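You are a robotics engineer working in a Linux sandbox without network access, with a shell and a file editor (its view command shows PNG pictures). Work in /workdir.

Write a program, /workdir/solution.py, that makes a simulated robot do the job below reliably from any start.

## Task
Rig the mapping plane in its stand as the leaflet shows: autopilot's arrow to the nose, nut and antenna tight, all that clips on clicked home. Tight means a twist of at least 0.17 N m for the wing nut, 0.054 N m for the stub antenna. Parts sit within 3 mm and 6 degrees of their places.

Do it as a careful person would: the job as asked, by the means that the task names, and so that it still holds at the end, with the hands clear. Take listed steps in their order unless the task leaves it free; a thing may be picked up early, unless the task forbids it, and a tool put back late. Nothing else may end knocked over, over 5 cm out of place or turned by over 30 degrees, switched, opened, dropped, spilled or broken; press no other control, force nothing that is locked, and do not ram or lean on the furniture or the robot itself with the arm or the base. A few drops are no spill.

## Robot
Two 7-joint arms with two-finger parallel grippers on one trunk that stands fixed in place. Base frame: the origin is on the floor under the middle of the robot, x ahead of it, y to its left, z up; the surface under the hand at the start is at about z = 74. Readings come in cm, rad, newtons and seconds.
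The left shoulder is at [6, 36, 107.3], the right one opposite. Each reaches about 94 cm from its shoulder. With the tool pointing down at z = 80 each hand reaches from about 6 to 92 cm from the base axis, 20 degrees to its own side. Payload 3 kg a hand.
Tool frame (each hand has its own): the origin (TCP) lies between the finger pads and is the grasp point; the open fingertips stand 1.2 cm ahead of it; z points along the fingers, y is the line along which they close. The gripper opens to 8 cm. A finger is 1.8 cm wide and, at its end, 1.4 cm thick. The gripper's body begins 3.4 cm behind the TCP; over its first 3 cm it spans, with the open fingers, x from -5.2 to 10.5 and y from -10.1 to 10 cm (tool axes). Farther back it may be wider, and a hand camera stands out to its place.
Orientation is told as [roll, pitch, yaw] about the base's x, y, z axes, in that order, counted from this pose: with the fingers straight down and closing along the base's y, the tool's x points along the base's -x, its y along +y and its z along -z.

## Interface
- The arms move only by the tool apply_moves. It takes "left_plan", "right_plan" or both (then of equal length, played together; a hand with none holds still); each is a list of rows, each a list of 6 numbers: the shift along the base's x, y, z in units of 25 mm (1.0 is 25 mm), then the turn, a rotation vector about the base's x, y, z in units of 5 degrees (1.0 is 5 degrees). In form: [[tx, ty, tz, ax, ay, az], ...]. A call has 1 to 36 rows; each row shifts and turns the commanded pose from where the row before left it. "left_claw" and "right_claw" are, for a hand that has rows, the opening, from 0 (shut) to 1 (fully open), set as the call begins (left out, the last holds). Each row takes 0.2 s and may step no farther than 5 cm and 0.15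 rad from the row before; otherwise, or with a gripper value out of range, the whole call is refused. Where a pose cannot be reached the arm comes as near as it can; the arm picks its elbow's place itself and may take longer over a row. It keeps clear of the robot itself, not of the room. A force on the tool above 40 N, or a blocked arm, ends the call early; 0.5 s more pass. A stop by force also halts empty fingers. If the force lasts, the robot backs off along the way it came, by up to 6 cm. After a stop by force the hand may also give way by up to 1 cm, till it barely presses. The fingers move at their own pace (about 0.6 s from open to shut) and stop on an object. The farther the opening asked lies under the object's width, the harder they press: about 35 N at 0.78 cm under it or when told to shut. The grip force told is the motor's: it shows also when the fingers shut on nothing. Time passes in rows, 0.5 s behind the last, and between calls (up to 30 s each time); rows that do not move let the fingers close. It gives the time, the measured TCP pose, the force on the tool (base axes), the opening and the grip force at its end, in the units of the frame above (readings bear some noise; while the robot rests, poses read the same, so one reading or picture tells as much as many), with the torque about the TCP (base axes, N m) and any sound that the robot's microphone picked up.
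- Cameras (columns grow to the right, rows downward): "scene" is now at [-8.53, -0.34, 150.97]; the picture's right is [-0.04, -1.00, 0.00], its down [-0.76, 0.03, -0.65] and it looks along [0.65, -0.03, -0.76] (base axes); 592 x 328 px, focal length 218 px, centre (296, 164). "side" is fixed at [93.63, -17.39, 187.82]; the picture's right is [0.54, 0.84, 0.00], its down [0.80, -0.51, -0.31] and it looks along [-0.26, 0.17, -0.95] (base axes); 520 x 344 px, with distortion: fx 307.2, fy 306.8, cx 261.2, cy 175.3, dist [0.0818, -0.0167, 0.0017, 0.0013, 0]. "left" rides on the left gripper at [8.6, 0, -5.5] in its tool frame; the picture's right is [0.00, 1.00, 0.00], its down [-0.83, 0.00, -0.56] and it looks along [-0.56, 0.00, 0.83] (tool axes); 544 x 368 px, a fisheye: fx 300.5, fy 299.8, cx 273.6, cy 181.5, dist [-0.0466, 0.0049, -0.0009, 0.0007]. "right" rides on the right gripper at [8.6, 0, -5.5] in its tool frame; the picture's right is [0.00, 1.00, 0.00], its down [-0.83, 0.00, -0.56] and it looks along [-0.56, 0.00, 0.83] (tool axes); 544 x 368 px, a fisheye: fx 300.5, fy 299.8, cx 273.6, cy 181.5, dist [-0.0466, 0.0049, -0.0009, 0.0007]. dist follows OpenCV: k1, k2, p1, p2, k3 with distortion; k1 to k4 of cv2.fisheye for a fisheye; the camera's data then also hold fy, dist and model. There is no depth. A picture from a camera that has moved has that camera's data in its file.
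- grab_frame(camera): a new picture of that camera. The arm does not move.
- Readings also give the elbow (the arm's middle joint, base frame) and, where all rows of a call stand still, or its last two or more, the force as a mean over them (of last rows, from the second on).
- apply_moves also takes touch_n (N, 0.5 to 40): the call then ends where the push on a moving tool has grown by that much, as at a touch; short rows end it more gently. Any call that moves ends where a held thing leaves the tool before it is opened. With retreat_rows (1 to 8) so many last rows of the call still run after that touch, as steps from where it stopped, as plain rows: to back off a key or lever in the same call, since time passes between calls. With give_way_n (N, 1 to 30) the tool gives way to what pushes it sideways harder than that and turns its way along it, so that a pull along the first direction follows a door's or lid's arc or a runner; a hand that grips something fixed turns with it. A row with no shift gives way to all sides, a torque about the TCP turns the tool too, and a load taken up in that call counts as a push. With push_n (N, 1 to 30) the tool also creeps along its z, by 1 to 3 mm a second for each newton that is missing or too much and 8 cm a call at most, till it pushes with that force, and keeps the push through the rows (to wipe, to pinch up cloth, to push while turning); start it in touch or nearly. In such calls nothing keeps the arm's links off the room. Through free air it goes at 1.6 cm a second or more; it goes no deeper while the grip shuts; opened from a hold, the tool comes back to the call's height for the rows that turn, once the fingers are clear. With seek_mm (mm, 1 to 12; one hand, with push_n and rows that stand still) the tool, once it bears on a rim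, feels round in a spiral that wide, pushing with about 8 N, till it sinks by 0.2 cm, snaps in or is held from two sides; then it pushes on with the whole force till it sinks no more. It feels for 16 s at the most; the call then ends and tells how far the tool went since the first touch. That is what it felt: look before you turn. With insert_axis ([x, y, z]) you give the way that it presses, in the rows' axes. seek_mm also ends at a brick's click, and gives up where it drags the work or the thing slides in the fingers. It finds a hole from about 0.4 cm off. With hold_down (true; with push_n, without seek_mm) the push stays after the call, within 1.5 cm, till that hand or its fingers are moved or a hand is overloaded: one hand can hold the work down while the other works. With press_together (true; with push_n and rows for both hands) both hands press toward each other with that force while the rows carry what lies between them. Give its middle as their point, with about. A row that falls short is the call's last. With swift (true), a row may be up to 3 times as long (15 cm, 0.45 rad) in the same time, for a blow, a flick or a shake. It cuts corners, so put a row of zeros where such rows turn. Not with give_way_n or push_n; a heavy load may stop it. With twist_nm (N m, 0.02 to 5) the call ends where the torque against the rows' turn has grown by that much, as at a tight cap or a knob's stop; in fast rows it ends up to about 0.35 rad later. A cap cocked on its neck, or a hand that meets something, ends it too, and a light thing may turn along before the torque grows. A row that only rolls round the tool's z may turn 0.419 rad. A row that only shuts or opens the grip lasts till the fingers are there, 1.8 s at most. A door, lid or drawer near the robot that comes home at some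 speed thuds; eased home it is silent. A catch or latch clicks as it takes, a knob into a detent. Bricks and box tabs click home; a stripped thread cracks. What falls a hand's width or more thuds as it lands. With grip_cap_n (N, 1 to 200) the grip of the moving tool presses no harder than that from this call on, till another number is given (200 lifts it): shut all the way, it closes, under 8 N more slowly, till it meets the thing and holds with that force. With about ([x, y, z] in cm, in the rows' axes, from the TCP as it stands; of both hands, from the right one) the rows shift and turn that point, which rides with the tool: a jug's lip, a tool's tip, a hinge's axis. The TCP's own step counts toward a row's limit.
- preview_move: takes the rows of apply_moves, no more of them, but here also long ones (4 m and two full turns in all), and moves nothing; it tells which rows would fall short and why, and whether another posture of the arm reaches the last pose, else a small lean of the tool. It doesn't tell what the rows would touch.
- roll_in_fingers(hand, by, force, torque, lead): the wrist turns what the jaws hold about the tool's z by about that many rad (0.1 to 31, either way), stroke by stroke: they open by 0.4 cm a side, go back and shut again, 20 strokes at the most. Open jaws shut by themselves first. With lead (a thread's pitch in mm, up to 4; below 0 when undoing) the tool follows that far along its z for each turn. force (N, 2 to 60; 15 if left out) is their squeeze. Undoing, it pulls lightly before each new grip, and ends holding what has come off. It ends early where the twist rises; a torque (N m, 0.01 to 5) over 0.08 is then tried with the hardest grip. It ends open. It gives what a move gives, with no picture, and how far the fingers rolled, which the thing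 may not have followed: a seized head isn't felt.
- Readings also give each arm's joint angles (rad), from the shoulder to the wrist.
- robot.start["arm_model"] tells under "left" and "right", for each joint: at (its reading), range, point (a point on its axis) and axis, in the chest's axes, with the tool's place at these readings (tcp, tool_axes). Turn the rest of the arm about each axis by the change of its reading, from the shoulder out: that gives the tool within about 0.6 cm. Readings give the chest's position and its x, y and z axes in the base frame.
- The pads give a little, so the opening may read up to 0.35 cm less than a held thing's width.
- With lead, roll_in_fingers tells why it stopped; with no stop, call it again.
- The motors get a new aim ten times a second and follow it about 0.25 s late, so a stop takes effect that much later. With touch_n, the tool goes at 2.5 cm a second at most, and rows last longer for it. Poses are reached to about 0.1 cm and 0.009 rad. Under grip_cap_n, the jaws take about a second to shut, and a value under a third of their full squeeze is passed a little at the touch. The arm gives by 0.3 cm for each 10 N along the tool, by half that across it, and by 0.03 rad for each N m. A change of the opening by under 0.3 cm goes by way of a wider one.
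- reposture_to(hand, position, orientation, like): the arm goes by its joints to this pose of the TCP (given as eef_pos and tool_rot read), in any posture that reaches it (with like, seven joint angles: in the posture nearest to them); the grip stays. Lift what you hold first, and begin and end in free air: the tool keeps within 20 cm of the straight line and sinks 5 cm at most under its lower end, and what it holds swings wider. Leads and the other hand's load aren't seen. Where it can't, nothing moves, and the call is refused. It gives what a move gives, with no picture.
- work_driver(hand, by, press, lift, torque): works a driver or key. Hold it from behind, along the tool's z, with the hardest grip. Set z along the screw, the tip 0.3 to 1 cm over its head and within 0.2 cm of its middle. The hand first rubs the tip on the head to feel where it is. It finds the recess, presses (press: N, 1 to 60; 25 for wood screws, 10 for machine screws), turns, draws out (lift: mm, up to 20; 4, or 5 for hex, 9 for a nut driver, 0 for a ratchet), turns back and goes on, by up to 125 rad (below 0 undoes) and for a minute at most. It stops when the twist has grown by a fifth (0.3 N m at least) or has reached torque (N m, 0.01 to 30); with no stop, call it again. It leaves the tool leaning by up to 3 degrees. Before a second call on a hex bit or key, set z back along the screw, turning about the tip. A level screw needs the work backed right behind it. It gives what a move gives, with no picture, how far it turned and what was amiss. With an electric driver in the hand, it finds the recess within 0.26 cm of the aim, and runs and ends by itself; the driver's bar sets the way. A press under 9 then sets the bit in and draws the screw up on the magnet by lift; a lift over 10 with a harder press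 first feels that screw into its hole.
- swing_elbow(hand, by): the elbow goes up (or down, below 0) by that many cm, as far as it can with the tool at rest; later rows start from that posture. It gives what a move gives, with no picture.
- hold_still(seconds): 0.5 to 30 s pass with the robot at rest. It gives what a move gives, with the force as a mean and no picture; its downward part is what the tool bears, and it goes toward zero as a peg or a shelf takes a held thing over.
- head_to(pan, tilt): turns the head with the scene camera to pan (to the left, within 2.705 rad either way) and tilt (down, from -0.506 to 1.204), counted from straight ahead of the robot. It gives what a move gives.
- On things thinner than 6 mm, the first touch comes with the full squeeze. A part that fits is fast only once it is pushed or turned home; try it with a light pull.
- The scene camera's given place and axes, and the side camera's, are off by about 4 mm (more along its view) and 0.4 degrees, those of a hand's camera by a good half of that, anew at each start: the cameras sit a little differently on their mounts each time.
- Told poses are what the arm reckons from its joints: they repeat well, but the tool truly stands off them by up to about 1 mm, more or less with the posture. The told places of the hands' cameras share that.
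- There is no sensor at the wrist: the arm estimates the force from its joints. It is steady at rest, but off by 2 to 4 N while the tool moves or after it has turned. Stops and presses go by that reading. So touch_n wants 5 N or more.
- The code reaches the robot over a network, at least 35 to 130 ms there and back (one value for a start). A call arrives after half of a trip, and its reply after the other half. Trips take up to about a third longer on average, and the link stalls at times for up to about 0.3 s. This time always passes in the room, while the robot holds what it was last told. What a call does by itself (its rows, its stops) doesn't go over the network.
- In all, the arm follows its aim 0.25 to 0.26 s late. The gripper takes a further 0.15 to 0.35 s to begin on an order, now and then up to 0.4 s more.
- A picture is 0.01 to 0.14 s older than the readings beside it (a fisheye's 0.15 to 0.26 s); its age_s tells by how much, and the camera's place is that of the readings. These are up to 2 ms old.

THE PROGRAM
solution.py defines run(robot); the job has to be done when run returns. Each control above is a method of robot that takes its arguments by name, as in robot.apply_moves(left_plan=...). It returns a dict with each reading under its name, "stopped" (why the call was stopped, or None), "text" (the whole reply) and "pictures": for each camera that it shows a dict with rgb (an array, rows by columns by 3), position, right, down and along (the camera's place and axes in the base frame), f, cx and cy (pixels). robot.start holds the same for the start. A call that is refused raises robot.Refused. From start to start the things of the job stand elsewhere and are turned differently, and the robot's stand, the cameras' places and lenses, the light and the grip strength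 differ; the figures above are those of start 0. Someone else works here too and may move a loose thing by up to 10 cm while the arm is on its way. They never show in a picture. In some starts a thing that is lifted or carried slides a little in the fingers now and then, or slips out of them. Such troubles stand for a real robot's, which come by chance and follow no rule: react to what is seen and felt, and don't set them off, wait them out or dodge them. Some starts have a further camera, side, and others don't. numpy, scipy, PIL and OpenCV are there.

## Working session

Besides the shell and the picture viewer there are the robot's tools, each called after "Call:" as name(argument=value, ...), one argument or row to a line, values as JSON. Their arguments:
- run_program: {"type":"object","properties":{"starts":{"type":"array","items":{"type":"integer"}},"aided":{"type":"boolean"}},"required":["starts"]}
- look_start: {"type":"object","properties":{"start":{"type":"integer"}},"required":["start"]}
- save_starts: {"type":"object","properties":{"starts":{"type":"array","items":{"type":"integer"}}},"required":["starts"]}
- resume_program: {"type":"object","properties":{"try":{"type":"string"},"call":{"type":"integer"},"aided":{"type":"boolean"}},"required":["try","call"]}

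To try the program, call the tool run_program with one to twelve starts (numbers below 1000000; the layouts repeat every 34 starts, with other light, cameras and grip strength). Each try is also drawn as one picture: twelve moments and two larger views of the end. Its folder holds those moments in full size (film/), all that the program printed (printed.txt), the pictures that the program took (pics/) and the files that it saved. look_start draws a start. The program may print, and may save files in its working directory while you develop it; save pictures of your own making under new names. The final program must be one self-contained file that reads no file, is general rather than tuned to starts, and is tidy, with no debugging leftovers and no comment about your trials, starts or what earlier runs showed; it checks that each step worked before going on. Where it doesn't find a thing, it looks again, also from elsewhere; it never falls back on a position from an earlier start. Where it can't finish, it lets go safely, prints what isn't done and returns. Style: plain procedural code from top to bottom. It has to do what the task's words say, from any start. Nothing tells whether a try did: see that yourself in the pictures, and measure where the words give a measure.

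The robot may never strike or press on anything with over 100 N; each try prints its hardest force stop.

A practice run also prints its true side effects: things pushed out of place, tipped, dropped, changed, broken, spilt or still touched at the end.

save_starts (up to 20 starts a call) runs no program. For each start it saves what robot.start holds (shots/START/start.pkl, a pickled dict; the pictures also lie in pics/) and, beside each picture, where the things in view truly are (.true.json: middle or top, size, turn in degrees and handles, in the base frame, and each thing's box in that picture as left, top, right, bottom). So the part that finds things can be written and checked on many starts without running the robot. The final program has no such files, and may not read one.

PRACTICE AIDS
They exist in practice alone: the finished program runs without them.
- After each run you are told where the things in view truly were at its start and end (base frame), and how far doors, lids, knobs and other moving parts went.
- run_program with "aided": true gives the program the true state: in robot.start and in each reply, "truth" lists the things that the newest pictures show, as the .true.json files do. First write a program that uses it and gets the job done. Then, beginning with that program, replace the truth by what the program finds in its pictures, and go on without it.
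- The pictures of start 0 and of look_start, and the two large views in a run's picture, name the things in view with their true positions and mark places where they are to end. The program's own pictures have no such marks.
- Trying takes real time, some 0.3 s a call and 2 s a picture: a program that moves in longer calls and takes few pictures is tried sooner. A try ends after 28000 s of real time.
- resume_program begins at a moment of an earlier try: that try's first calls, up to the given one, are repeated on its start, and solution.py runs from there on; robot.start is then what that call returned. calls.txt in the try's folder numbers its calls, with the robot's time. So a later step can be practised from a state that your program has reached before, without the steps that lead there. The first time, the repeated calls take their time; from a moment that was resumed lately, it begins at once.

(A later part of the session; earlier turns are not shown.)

View /workdir/v/a1.png

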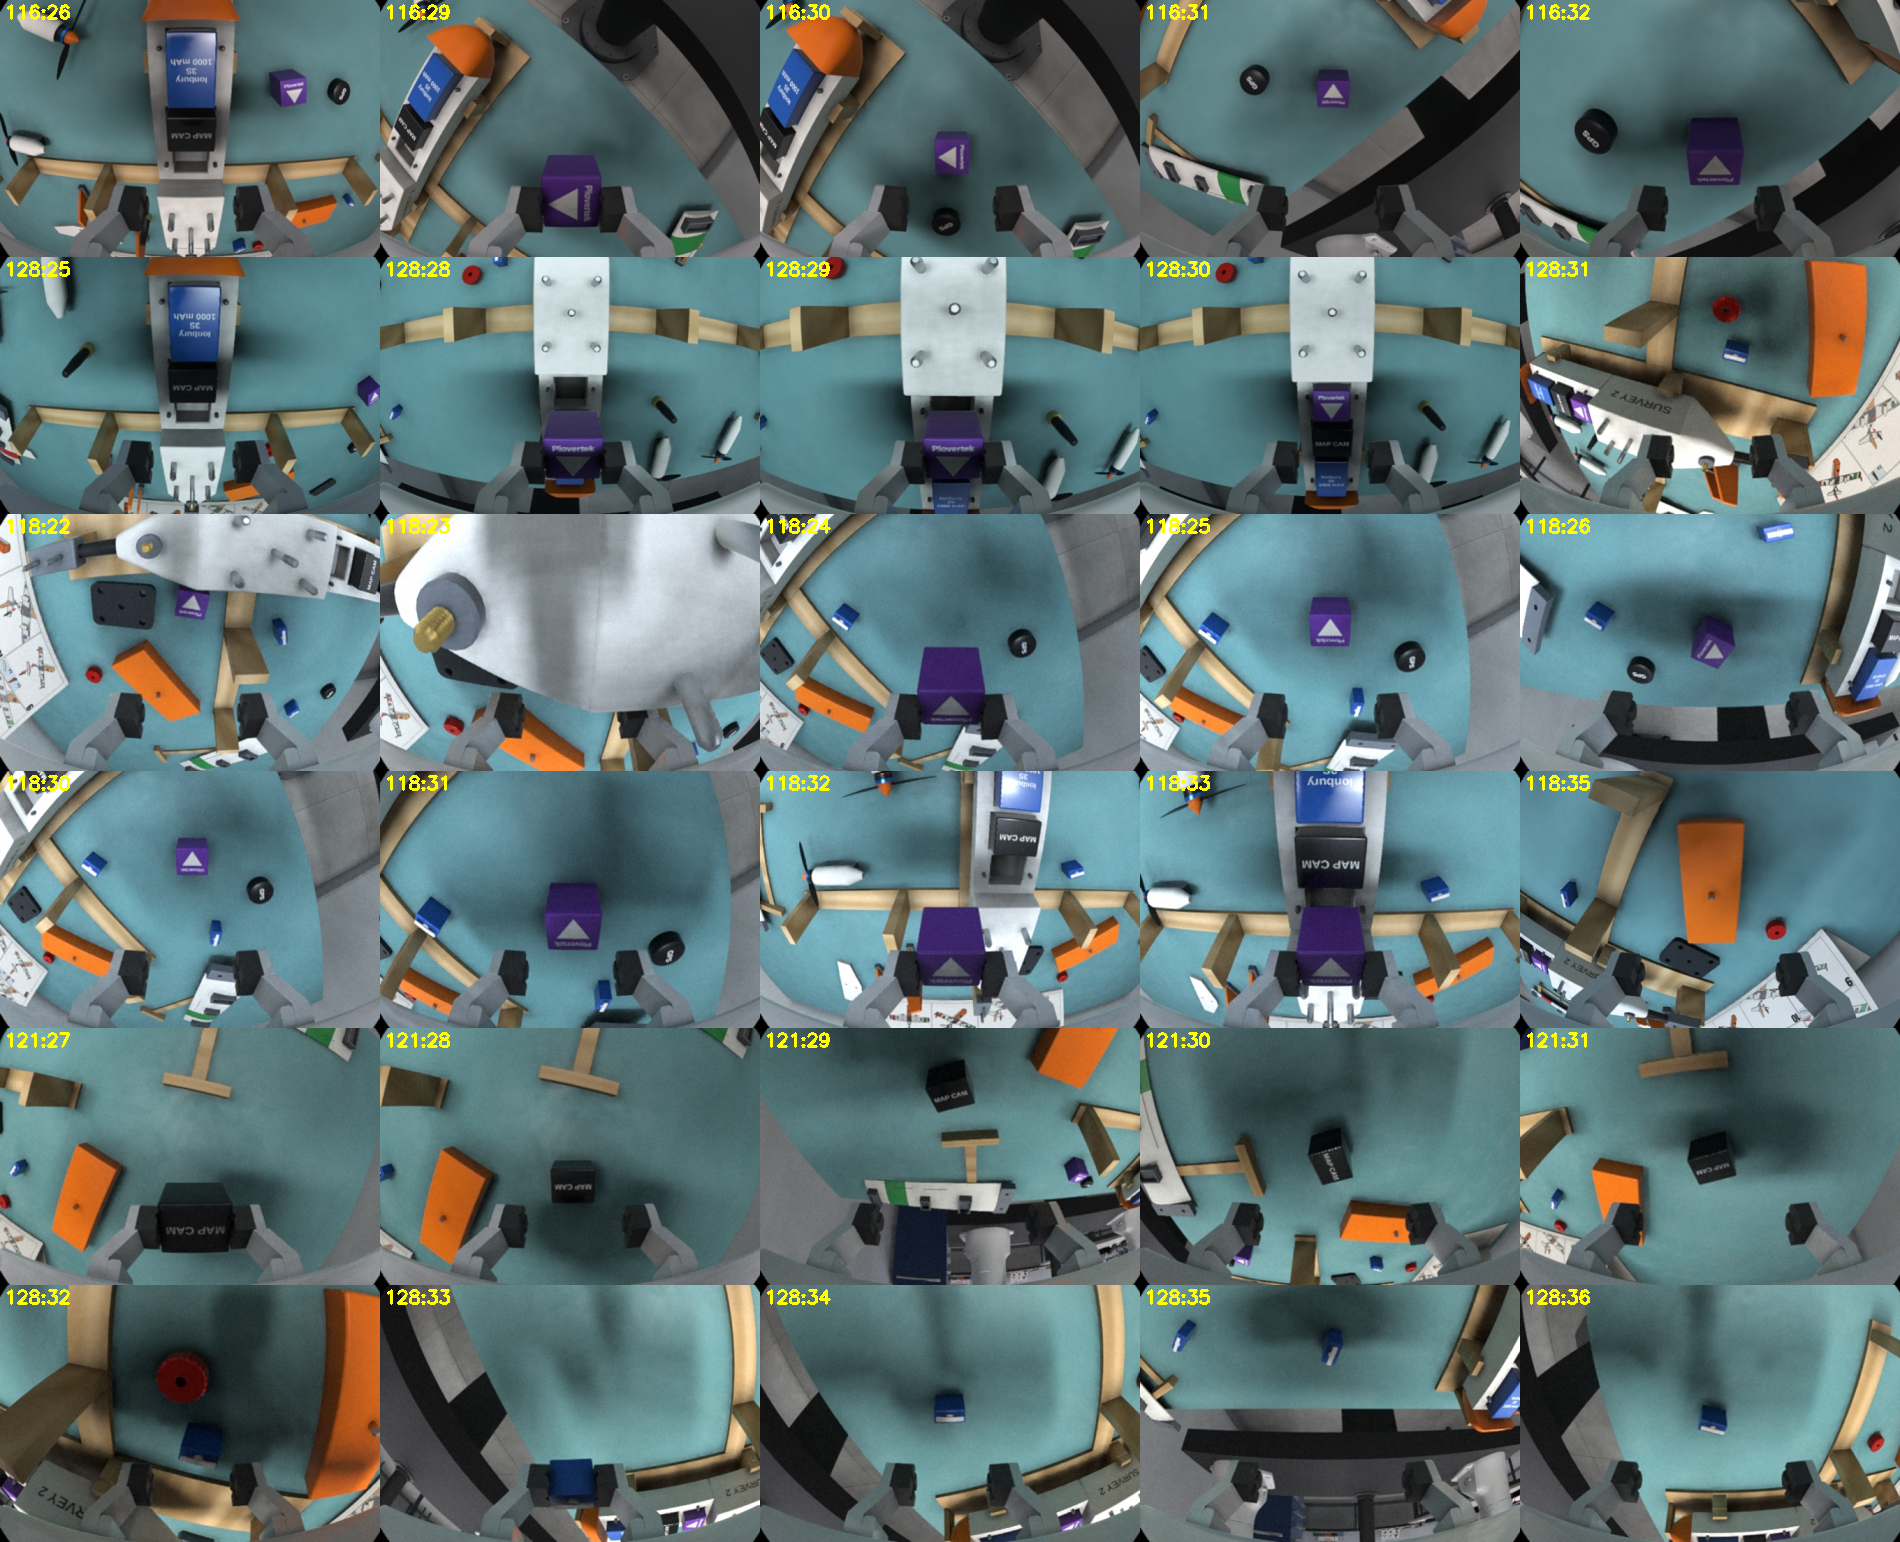

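View /workdir/v/a2.png

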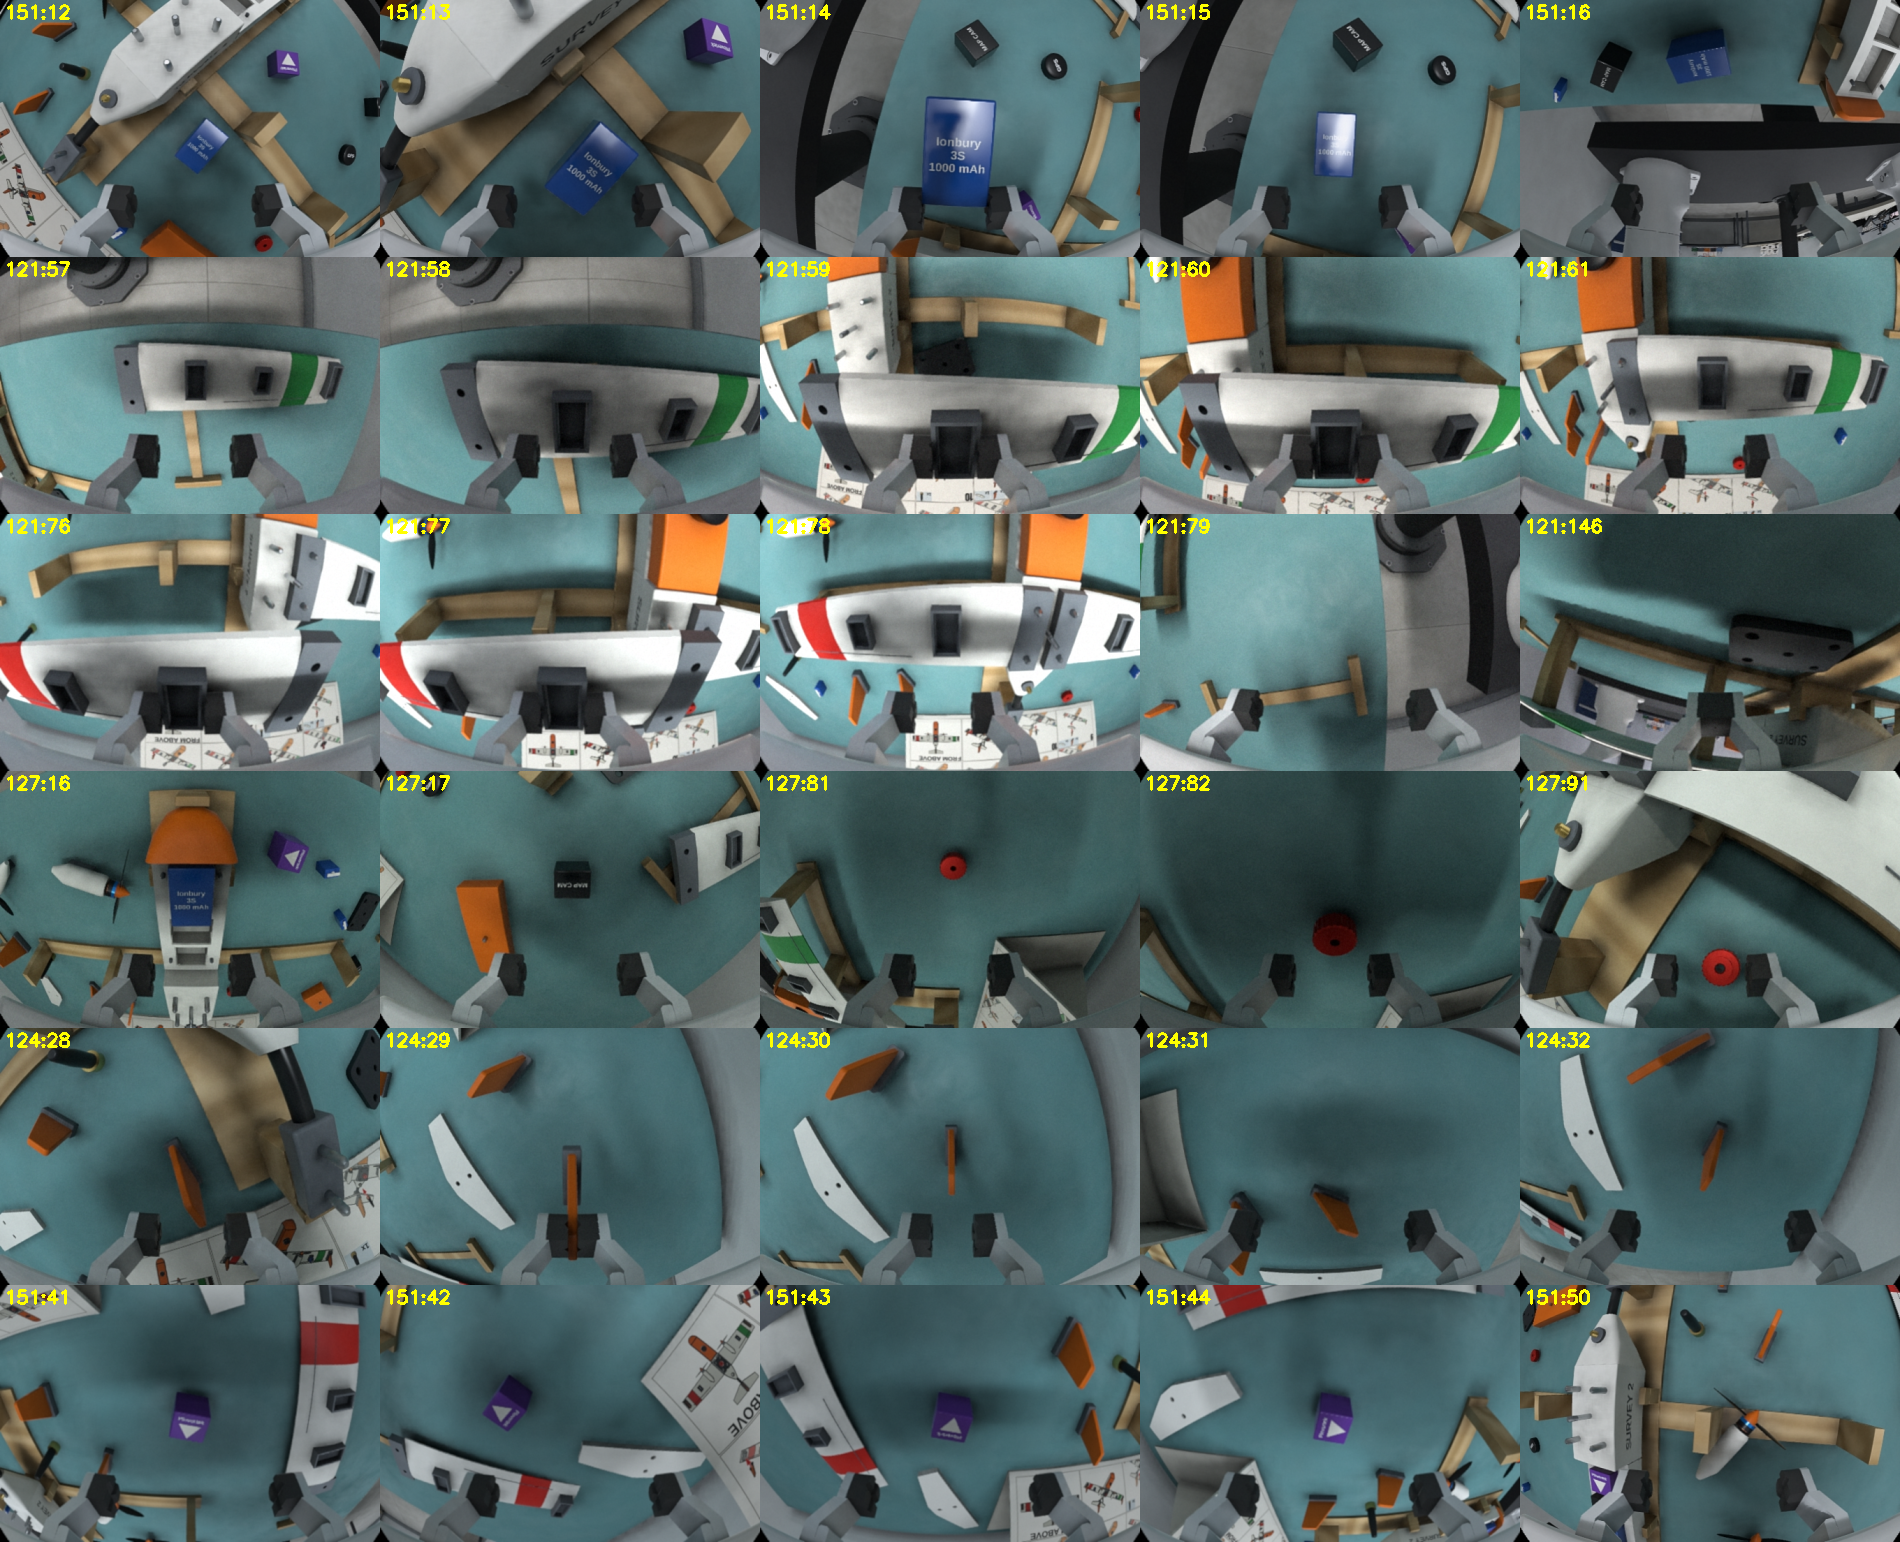

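```bash
cd /workdir && cmp solution.py final_038.py && awk '$4=="grab_frame"{printf "%d:%s ", k++, $1} END{print ""}' runs/039_start118/calls.txt && cat > solution.py <<'EOF'
def run(robot):
    print(robot.start["stopped"])
    print(robot.start["text"][:500])
EOF
```

```text
0:2 1:3 2:5 3:6 4:8 5:9 6:11 7:12 8:14 9:15 10:17 11:18 12:21 13:23 14:28 15:30 16:38 17:40 18:42 19:47 20:49 21:57 22:60 23:62 24:67 25:73 26:76 27:78 28:81 29:83 30:85 31:87 32:92 33:94 34:102 35:106 36:108 37:113 38:115 39:123 40:128 41:130 42:135 43:137 44:145 45:149 46:151 47:156 48:162 49:166 50:168 51:173 52:179 53:182 54:184 55:189 56:191 57:199 58:202 59:204 60:209 61:215 62:217 63:219 64:225 65:231 66:233 67:235 68:240 69:242 70:250 71:253 72:255 73:260 74:262 75:270 76:273 77:275 78:280 79:286 80:289 81:291 82:296 83:298 84:314 85:316 86:318 87:323 88:325 89:333 90:336 91:338 92:343 93:345 94:353 95:356 96:358 97:363 98:369 99:375 100:377 101:382 102:384 103:392 104:394 105:396 106:401 107:403 108:411 109:415 110:417 111:422 112:424 113:432 114:435 115:437 116:442 117:444 118:453 119:455 120:457 121:462 122:468 123:470 124:472 125:478 126:480 127:488 128:490 129:492 130:497 131:499 132:507 133:512 134:514 135:519 136:521 137:535 
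```

Call:
resume_program(
  try="039_start118",
  call=66,
)

```text
start 118: the program ran to its end; ended at 99 s after 0 calls; force stops 0; side effects: plane autopilot is still touched; picture: runs/040_start118/film.png
truly, at the start (base frame, cm): plane battery middle [51.3, 8.6, 75.7], turned -77.0 degrees; mapping camera middle [58.3, 21.2, 75.7], turned -49.0 degrees; autopilot middle [70.7, 1.5, 75.6], turned -10.0 degrees; red-banded wing middle [57.4, -48.8, 75.9], turned 168.0 degrees; wing servo middle [52.8, 21.1, 75.4], turned -36.0 degrees; green-banded wing middle [61.8, 38.8, 76.4], turned -131.0 degrees; wing servo middle [60.1, 5.4, 75.4], turned 19.0 degrees; wing clamp middle [78.6, 2.7, 74.4], turned -97.0 degrees; tailplane middle [88.7, -32.5, 74.4], turned 161.0 degrees; bay hatch middle [75.1, 14.9, 75.6], turned -149.0 degrees; gps puck middle [45.4, 18.3, 74.7], turned 72.0 degrees; wing nut middle [85.1, 13.6, 74.8], turned -60.0 degrees; tail fin middle [83.1, -17.0, 78.1], turned 37.0 degrees; stub antenna middle [41.8, -27.6, 77.0], turned 32.0 degrees; motor pod middle [47.0, -16.6, 75.7], turned 95.0 degrees; motor pod middle [60.5, -25.1, 75.7], turned -2.0 degrees
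truly, at the end (base frame, cm): plane battery middle [49.9, -4.9, 80.1], turned -90.0 degrees; mapping camera middle [54.6, -4.9, 80.1], turned -91.0 degrees; autopilot middle [50.0, 10.1, 85.7], turned -30.0 degrees; red-banded wing middle [57.4, -48.8, 75.9], turned 168.0 degrees; wing servo middle [52.8, 21.1, 75.4], turned -36.0 degrees; green-banded wing middle [61.8, 38.8, 76.4], turned -131.0 degrees; wing servo middle [60.1, 5.4, 75.4], turned 19.0 degrees; wing clamp middle [78.6, 2.7, 74.4], turned -97.0 degrees; tailplane middle [88.7, -32.5, 74.4], turned 161.0 degrees; bay hatch middle [75.1, 14.9, 75.6], turned -149.0 degrees; gps puck middle [45.4, 18.3, 74.7], turned 72.0 degrees; wing nut middle [85.1, 13.6, 74.8], turned -60.0 degrees; tail fin middle [83.1, -17.0, 78.1], turned 37.0 degrees; stub antenna middle [41.8, -27.6, 77.0], turned 32.0 degrees; motor pod middle [47.0, -16.6, 75.7], turned 95.0 degrees; motor pod middle [60.5, -25.1, 75.7], turned -2.0 degrees
None
clock: 98.5
left_eef_pos: [36.95, 50.12, 112.02]
left_tool_rot: [0.0, 0.0, -1.222]
left_force: [3.1, 2.8, 1.5]
left_wrist_torque: [-0.12, 0.11, -0.25]
left_gripper_width: 4.37
left_grip_force: 0.0
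left_joint angles: [-0.339, -0.693, -0.075, 2.58, -0.051, 1.253, -1.602]
left_elbow: [-7.3, 32.01, 136.89]
right_eef_pos: [50.03, 10.13, 87.95]
right_tool_rot: [0.004, -0.002, 1.054]
right_force: [-1.8, 0.8, 0.5]
right_wrist_torque: [-0.3, -0.09, -0.13]
right_gripper_width: 2.89
right_grip_force: 24.6
```

Call:
resume_program(
  try="039_start118",
  call=314,
)

```text
start 118: the program ran to its end; ended at 684 s after 0 calls; force stops 0; side effects: none; picture: runs/041_start118/film.png
truly, at the start (base frame, cm): plane battery middle [51.3, 8.6, 75.7], turned -77.0 degrees; mapping camera middle [58.3, 21.2, 75.7], turned -49.0 degrees; autopilot middle [70.7, 1.5, 75.6], turned -10.0 degrees; red-banded wing middle [57.4, -48.8, 75.9], turned 168.0 degrees; wing servo middle [52.8, 21.1, 75.4], turned -36.0 degrees; green-banded wing middle [61.8, 38.8, 76.4], turned -131.0 degrees; wing servo middle [60.1, 5.4, 75.4], turned 19.0 degrees; wing clamp middle [78.6, 2.7, 74.4], turned -97.0 degrees; tailplane middle [88.7, -32.5, 74.4], turned 161.0 degrees; bay hatch middle [75.1, 14.9, 75.6], turned -149.0 degrees; gps puck middle [45.4, 18.3, 74.7], turned 72.0 degrees; wing nut middle [85.1, 13.6, 74.8], turned -60.0 degrees; tail fin middle [83.1, -17.0, 78.1], turned 37.0 degrees; stub antenna middle [41.8, -27.6, 77.0], turned 32.0 degrees; motor pod middle [47.0, -16.6, 75.7], turned 95.0 degrees; motor pod middle [60.5, -25.1, 75.7], turned -2.0 degrees
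truly, at the end (base frame, cm): plane battery middle [49.8, -4.9, 80.1], turned -90.0 degrees; red-banded wing middle [65.5, -19.2, 83.7], turned -90.0 degrees; wing servo middle [52.8, 21.1, 75.4], turned -36.0 degrees; green-banded wing middle [65.5, 9.3, 83.7], turned -90.0 degrees; wing servo middle [80.1, -40.1, 75.4], turned 169.0 degrees; wing clamp middle [65.5, -5.0, 84.2], turned -90.0 degrees; tailplane middle [88.7, -32.5, 74.4], turned 161.0 degrees; bay hatch middle [53.5, -5.0, 81.9], turned -90.0 degrees; gps puck middle [53.5, -5.0, 83.4], turned 78.0 degrees; wing nut middle [65.5, -5.0, 85.3], turned -109.0 degrees; tail fin middle [83.1, -17.0, 78.1], turned 37.0 degrees; stub antenna middle [41.8, -27.6, 77.0], turned 32.0 degrees; motor pod middle [47.0, -16.6, 75.7], turned 95.0 degrees; motor pod middle [80.0, -62.1, 75.7], turned 27.0 degrees; winglet middle [48.0, 10.0, 76.7], turned -121.0 degrees; winglet middle [82.0, -22.8, 76.7], turned -71.0 degrees
None
taken
```

```bash
cd /workdir && cp final_038.py solution.py && cmp solution.py runs/039_start118/solution.py && cmp solution.py runs/038_start104/solution.py && echo "identical to the tested version" && python -c "import solution; print(callable(solution.run))" && grep -nE "^(import|from) " solution.py && grep -nE "[^_]open\(|np\.load|pickle|truth|DEBUG|imwrite|imread" solution.py; sed -n 1,14p solution.py; tail -45 solution.py
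```

```text
identical to the tested version
True
10:import contextlib
11:import functools
12:import itertools
13:import re
14:from types import SimpleNamespace as Record
16:import cv2
17:import numpy as np
18:from scipy.spatial import ConvexHull, KDTree
19:from scipy.spatial.transform import Rotation
"""Rig the mapping plane in its stand, in the order of the leaflet.

Every thing on the table has a model made of convex solids. The hand cameras
find the things by colour and fit the models to the edges in the pictures. A
planner picks a hand and a grip that clear everything else, each part is
measured in the fingers and against its seat before it goes in, and each seat
is checked afterwards. Lengths are in cm, angles in rad, poses are 4 x 4
matrices.
"""
import contextlib
import functools
import itertools
import re
from types import SimpleNamespace as Record
def steps_left():
    return sorted(set(range(len(STEPS))) - {thing.step for thing in job.things if thing.seated})


def rig(number):
    """Carry out one step of the leaflet, trying again where something goes wrong."""
    troubles, job.bad_spots = [], []
    for _ in range(40):
        try:
            advance(steps_left()[0])
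        except Trouble as trouble:
            troubles.append(str(trouble))
            job.bad_spots.append(tool_pose(job.hand))
            let_go()
        if number not in steps_left():
            return
        if len(troubles) > 11:
            break
    raise Hopeless(troubles[-1] if troubles else f"the {STEPS[number].kind} cannot be brought to its seat")


def begin(robot):
    job.robot, job.now = robot, dict(robot.start)
    chest = shift(*job.now["chest position"])
    chest[:3, :3] = np.transpose(job.now["chest axes"])
    for hand in HANDS:
        arm = {name: np.array(values, float) for name, values in job.now["arm_model"][hand].items()}
        tool = shift(*arm["tcp"])
        tool[:3, :3] = Rotation.from_matrix(arm["tool_axes"].T).as_matrix()
        job.arms[hand] = Record(chest=chest, tool=tool, at=arm["at"], ranges=arm["range"], points=arm["point"],
                                axes=arm["axis"] / length(arm["axis"])[:, None])
        job.aim[hand], job.opening[hand] = tool_pose(hand), WIDEST
    survey()


def run(robot):
    try:
        begin(robot)
        for number in range(len(STEPS)):
            rig(number)
        print("The plane is rigged.")
    except (Trouble, Hopeless) as reason:
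        print(f"Stopped: {reason}. Not done:", ", ".join(STEPS[number].kind for number in steps_left()))
    with contextlib.suppress(Trouble):
        park(job.hand)
```

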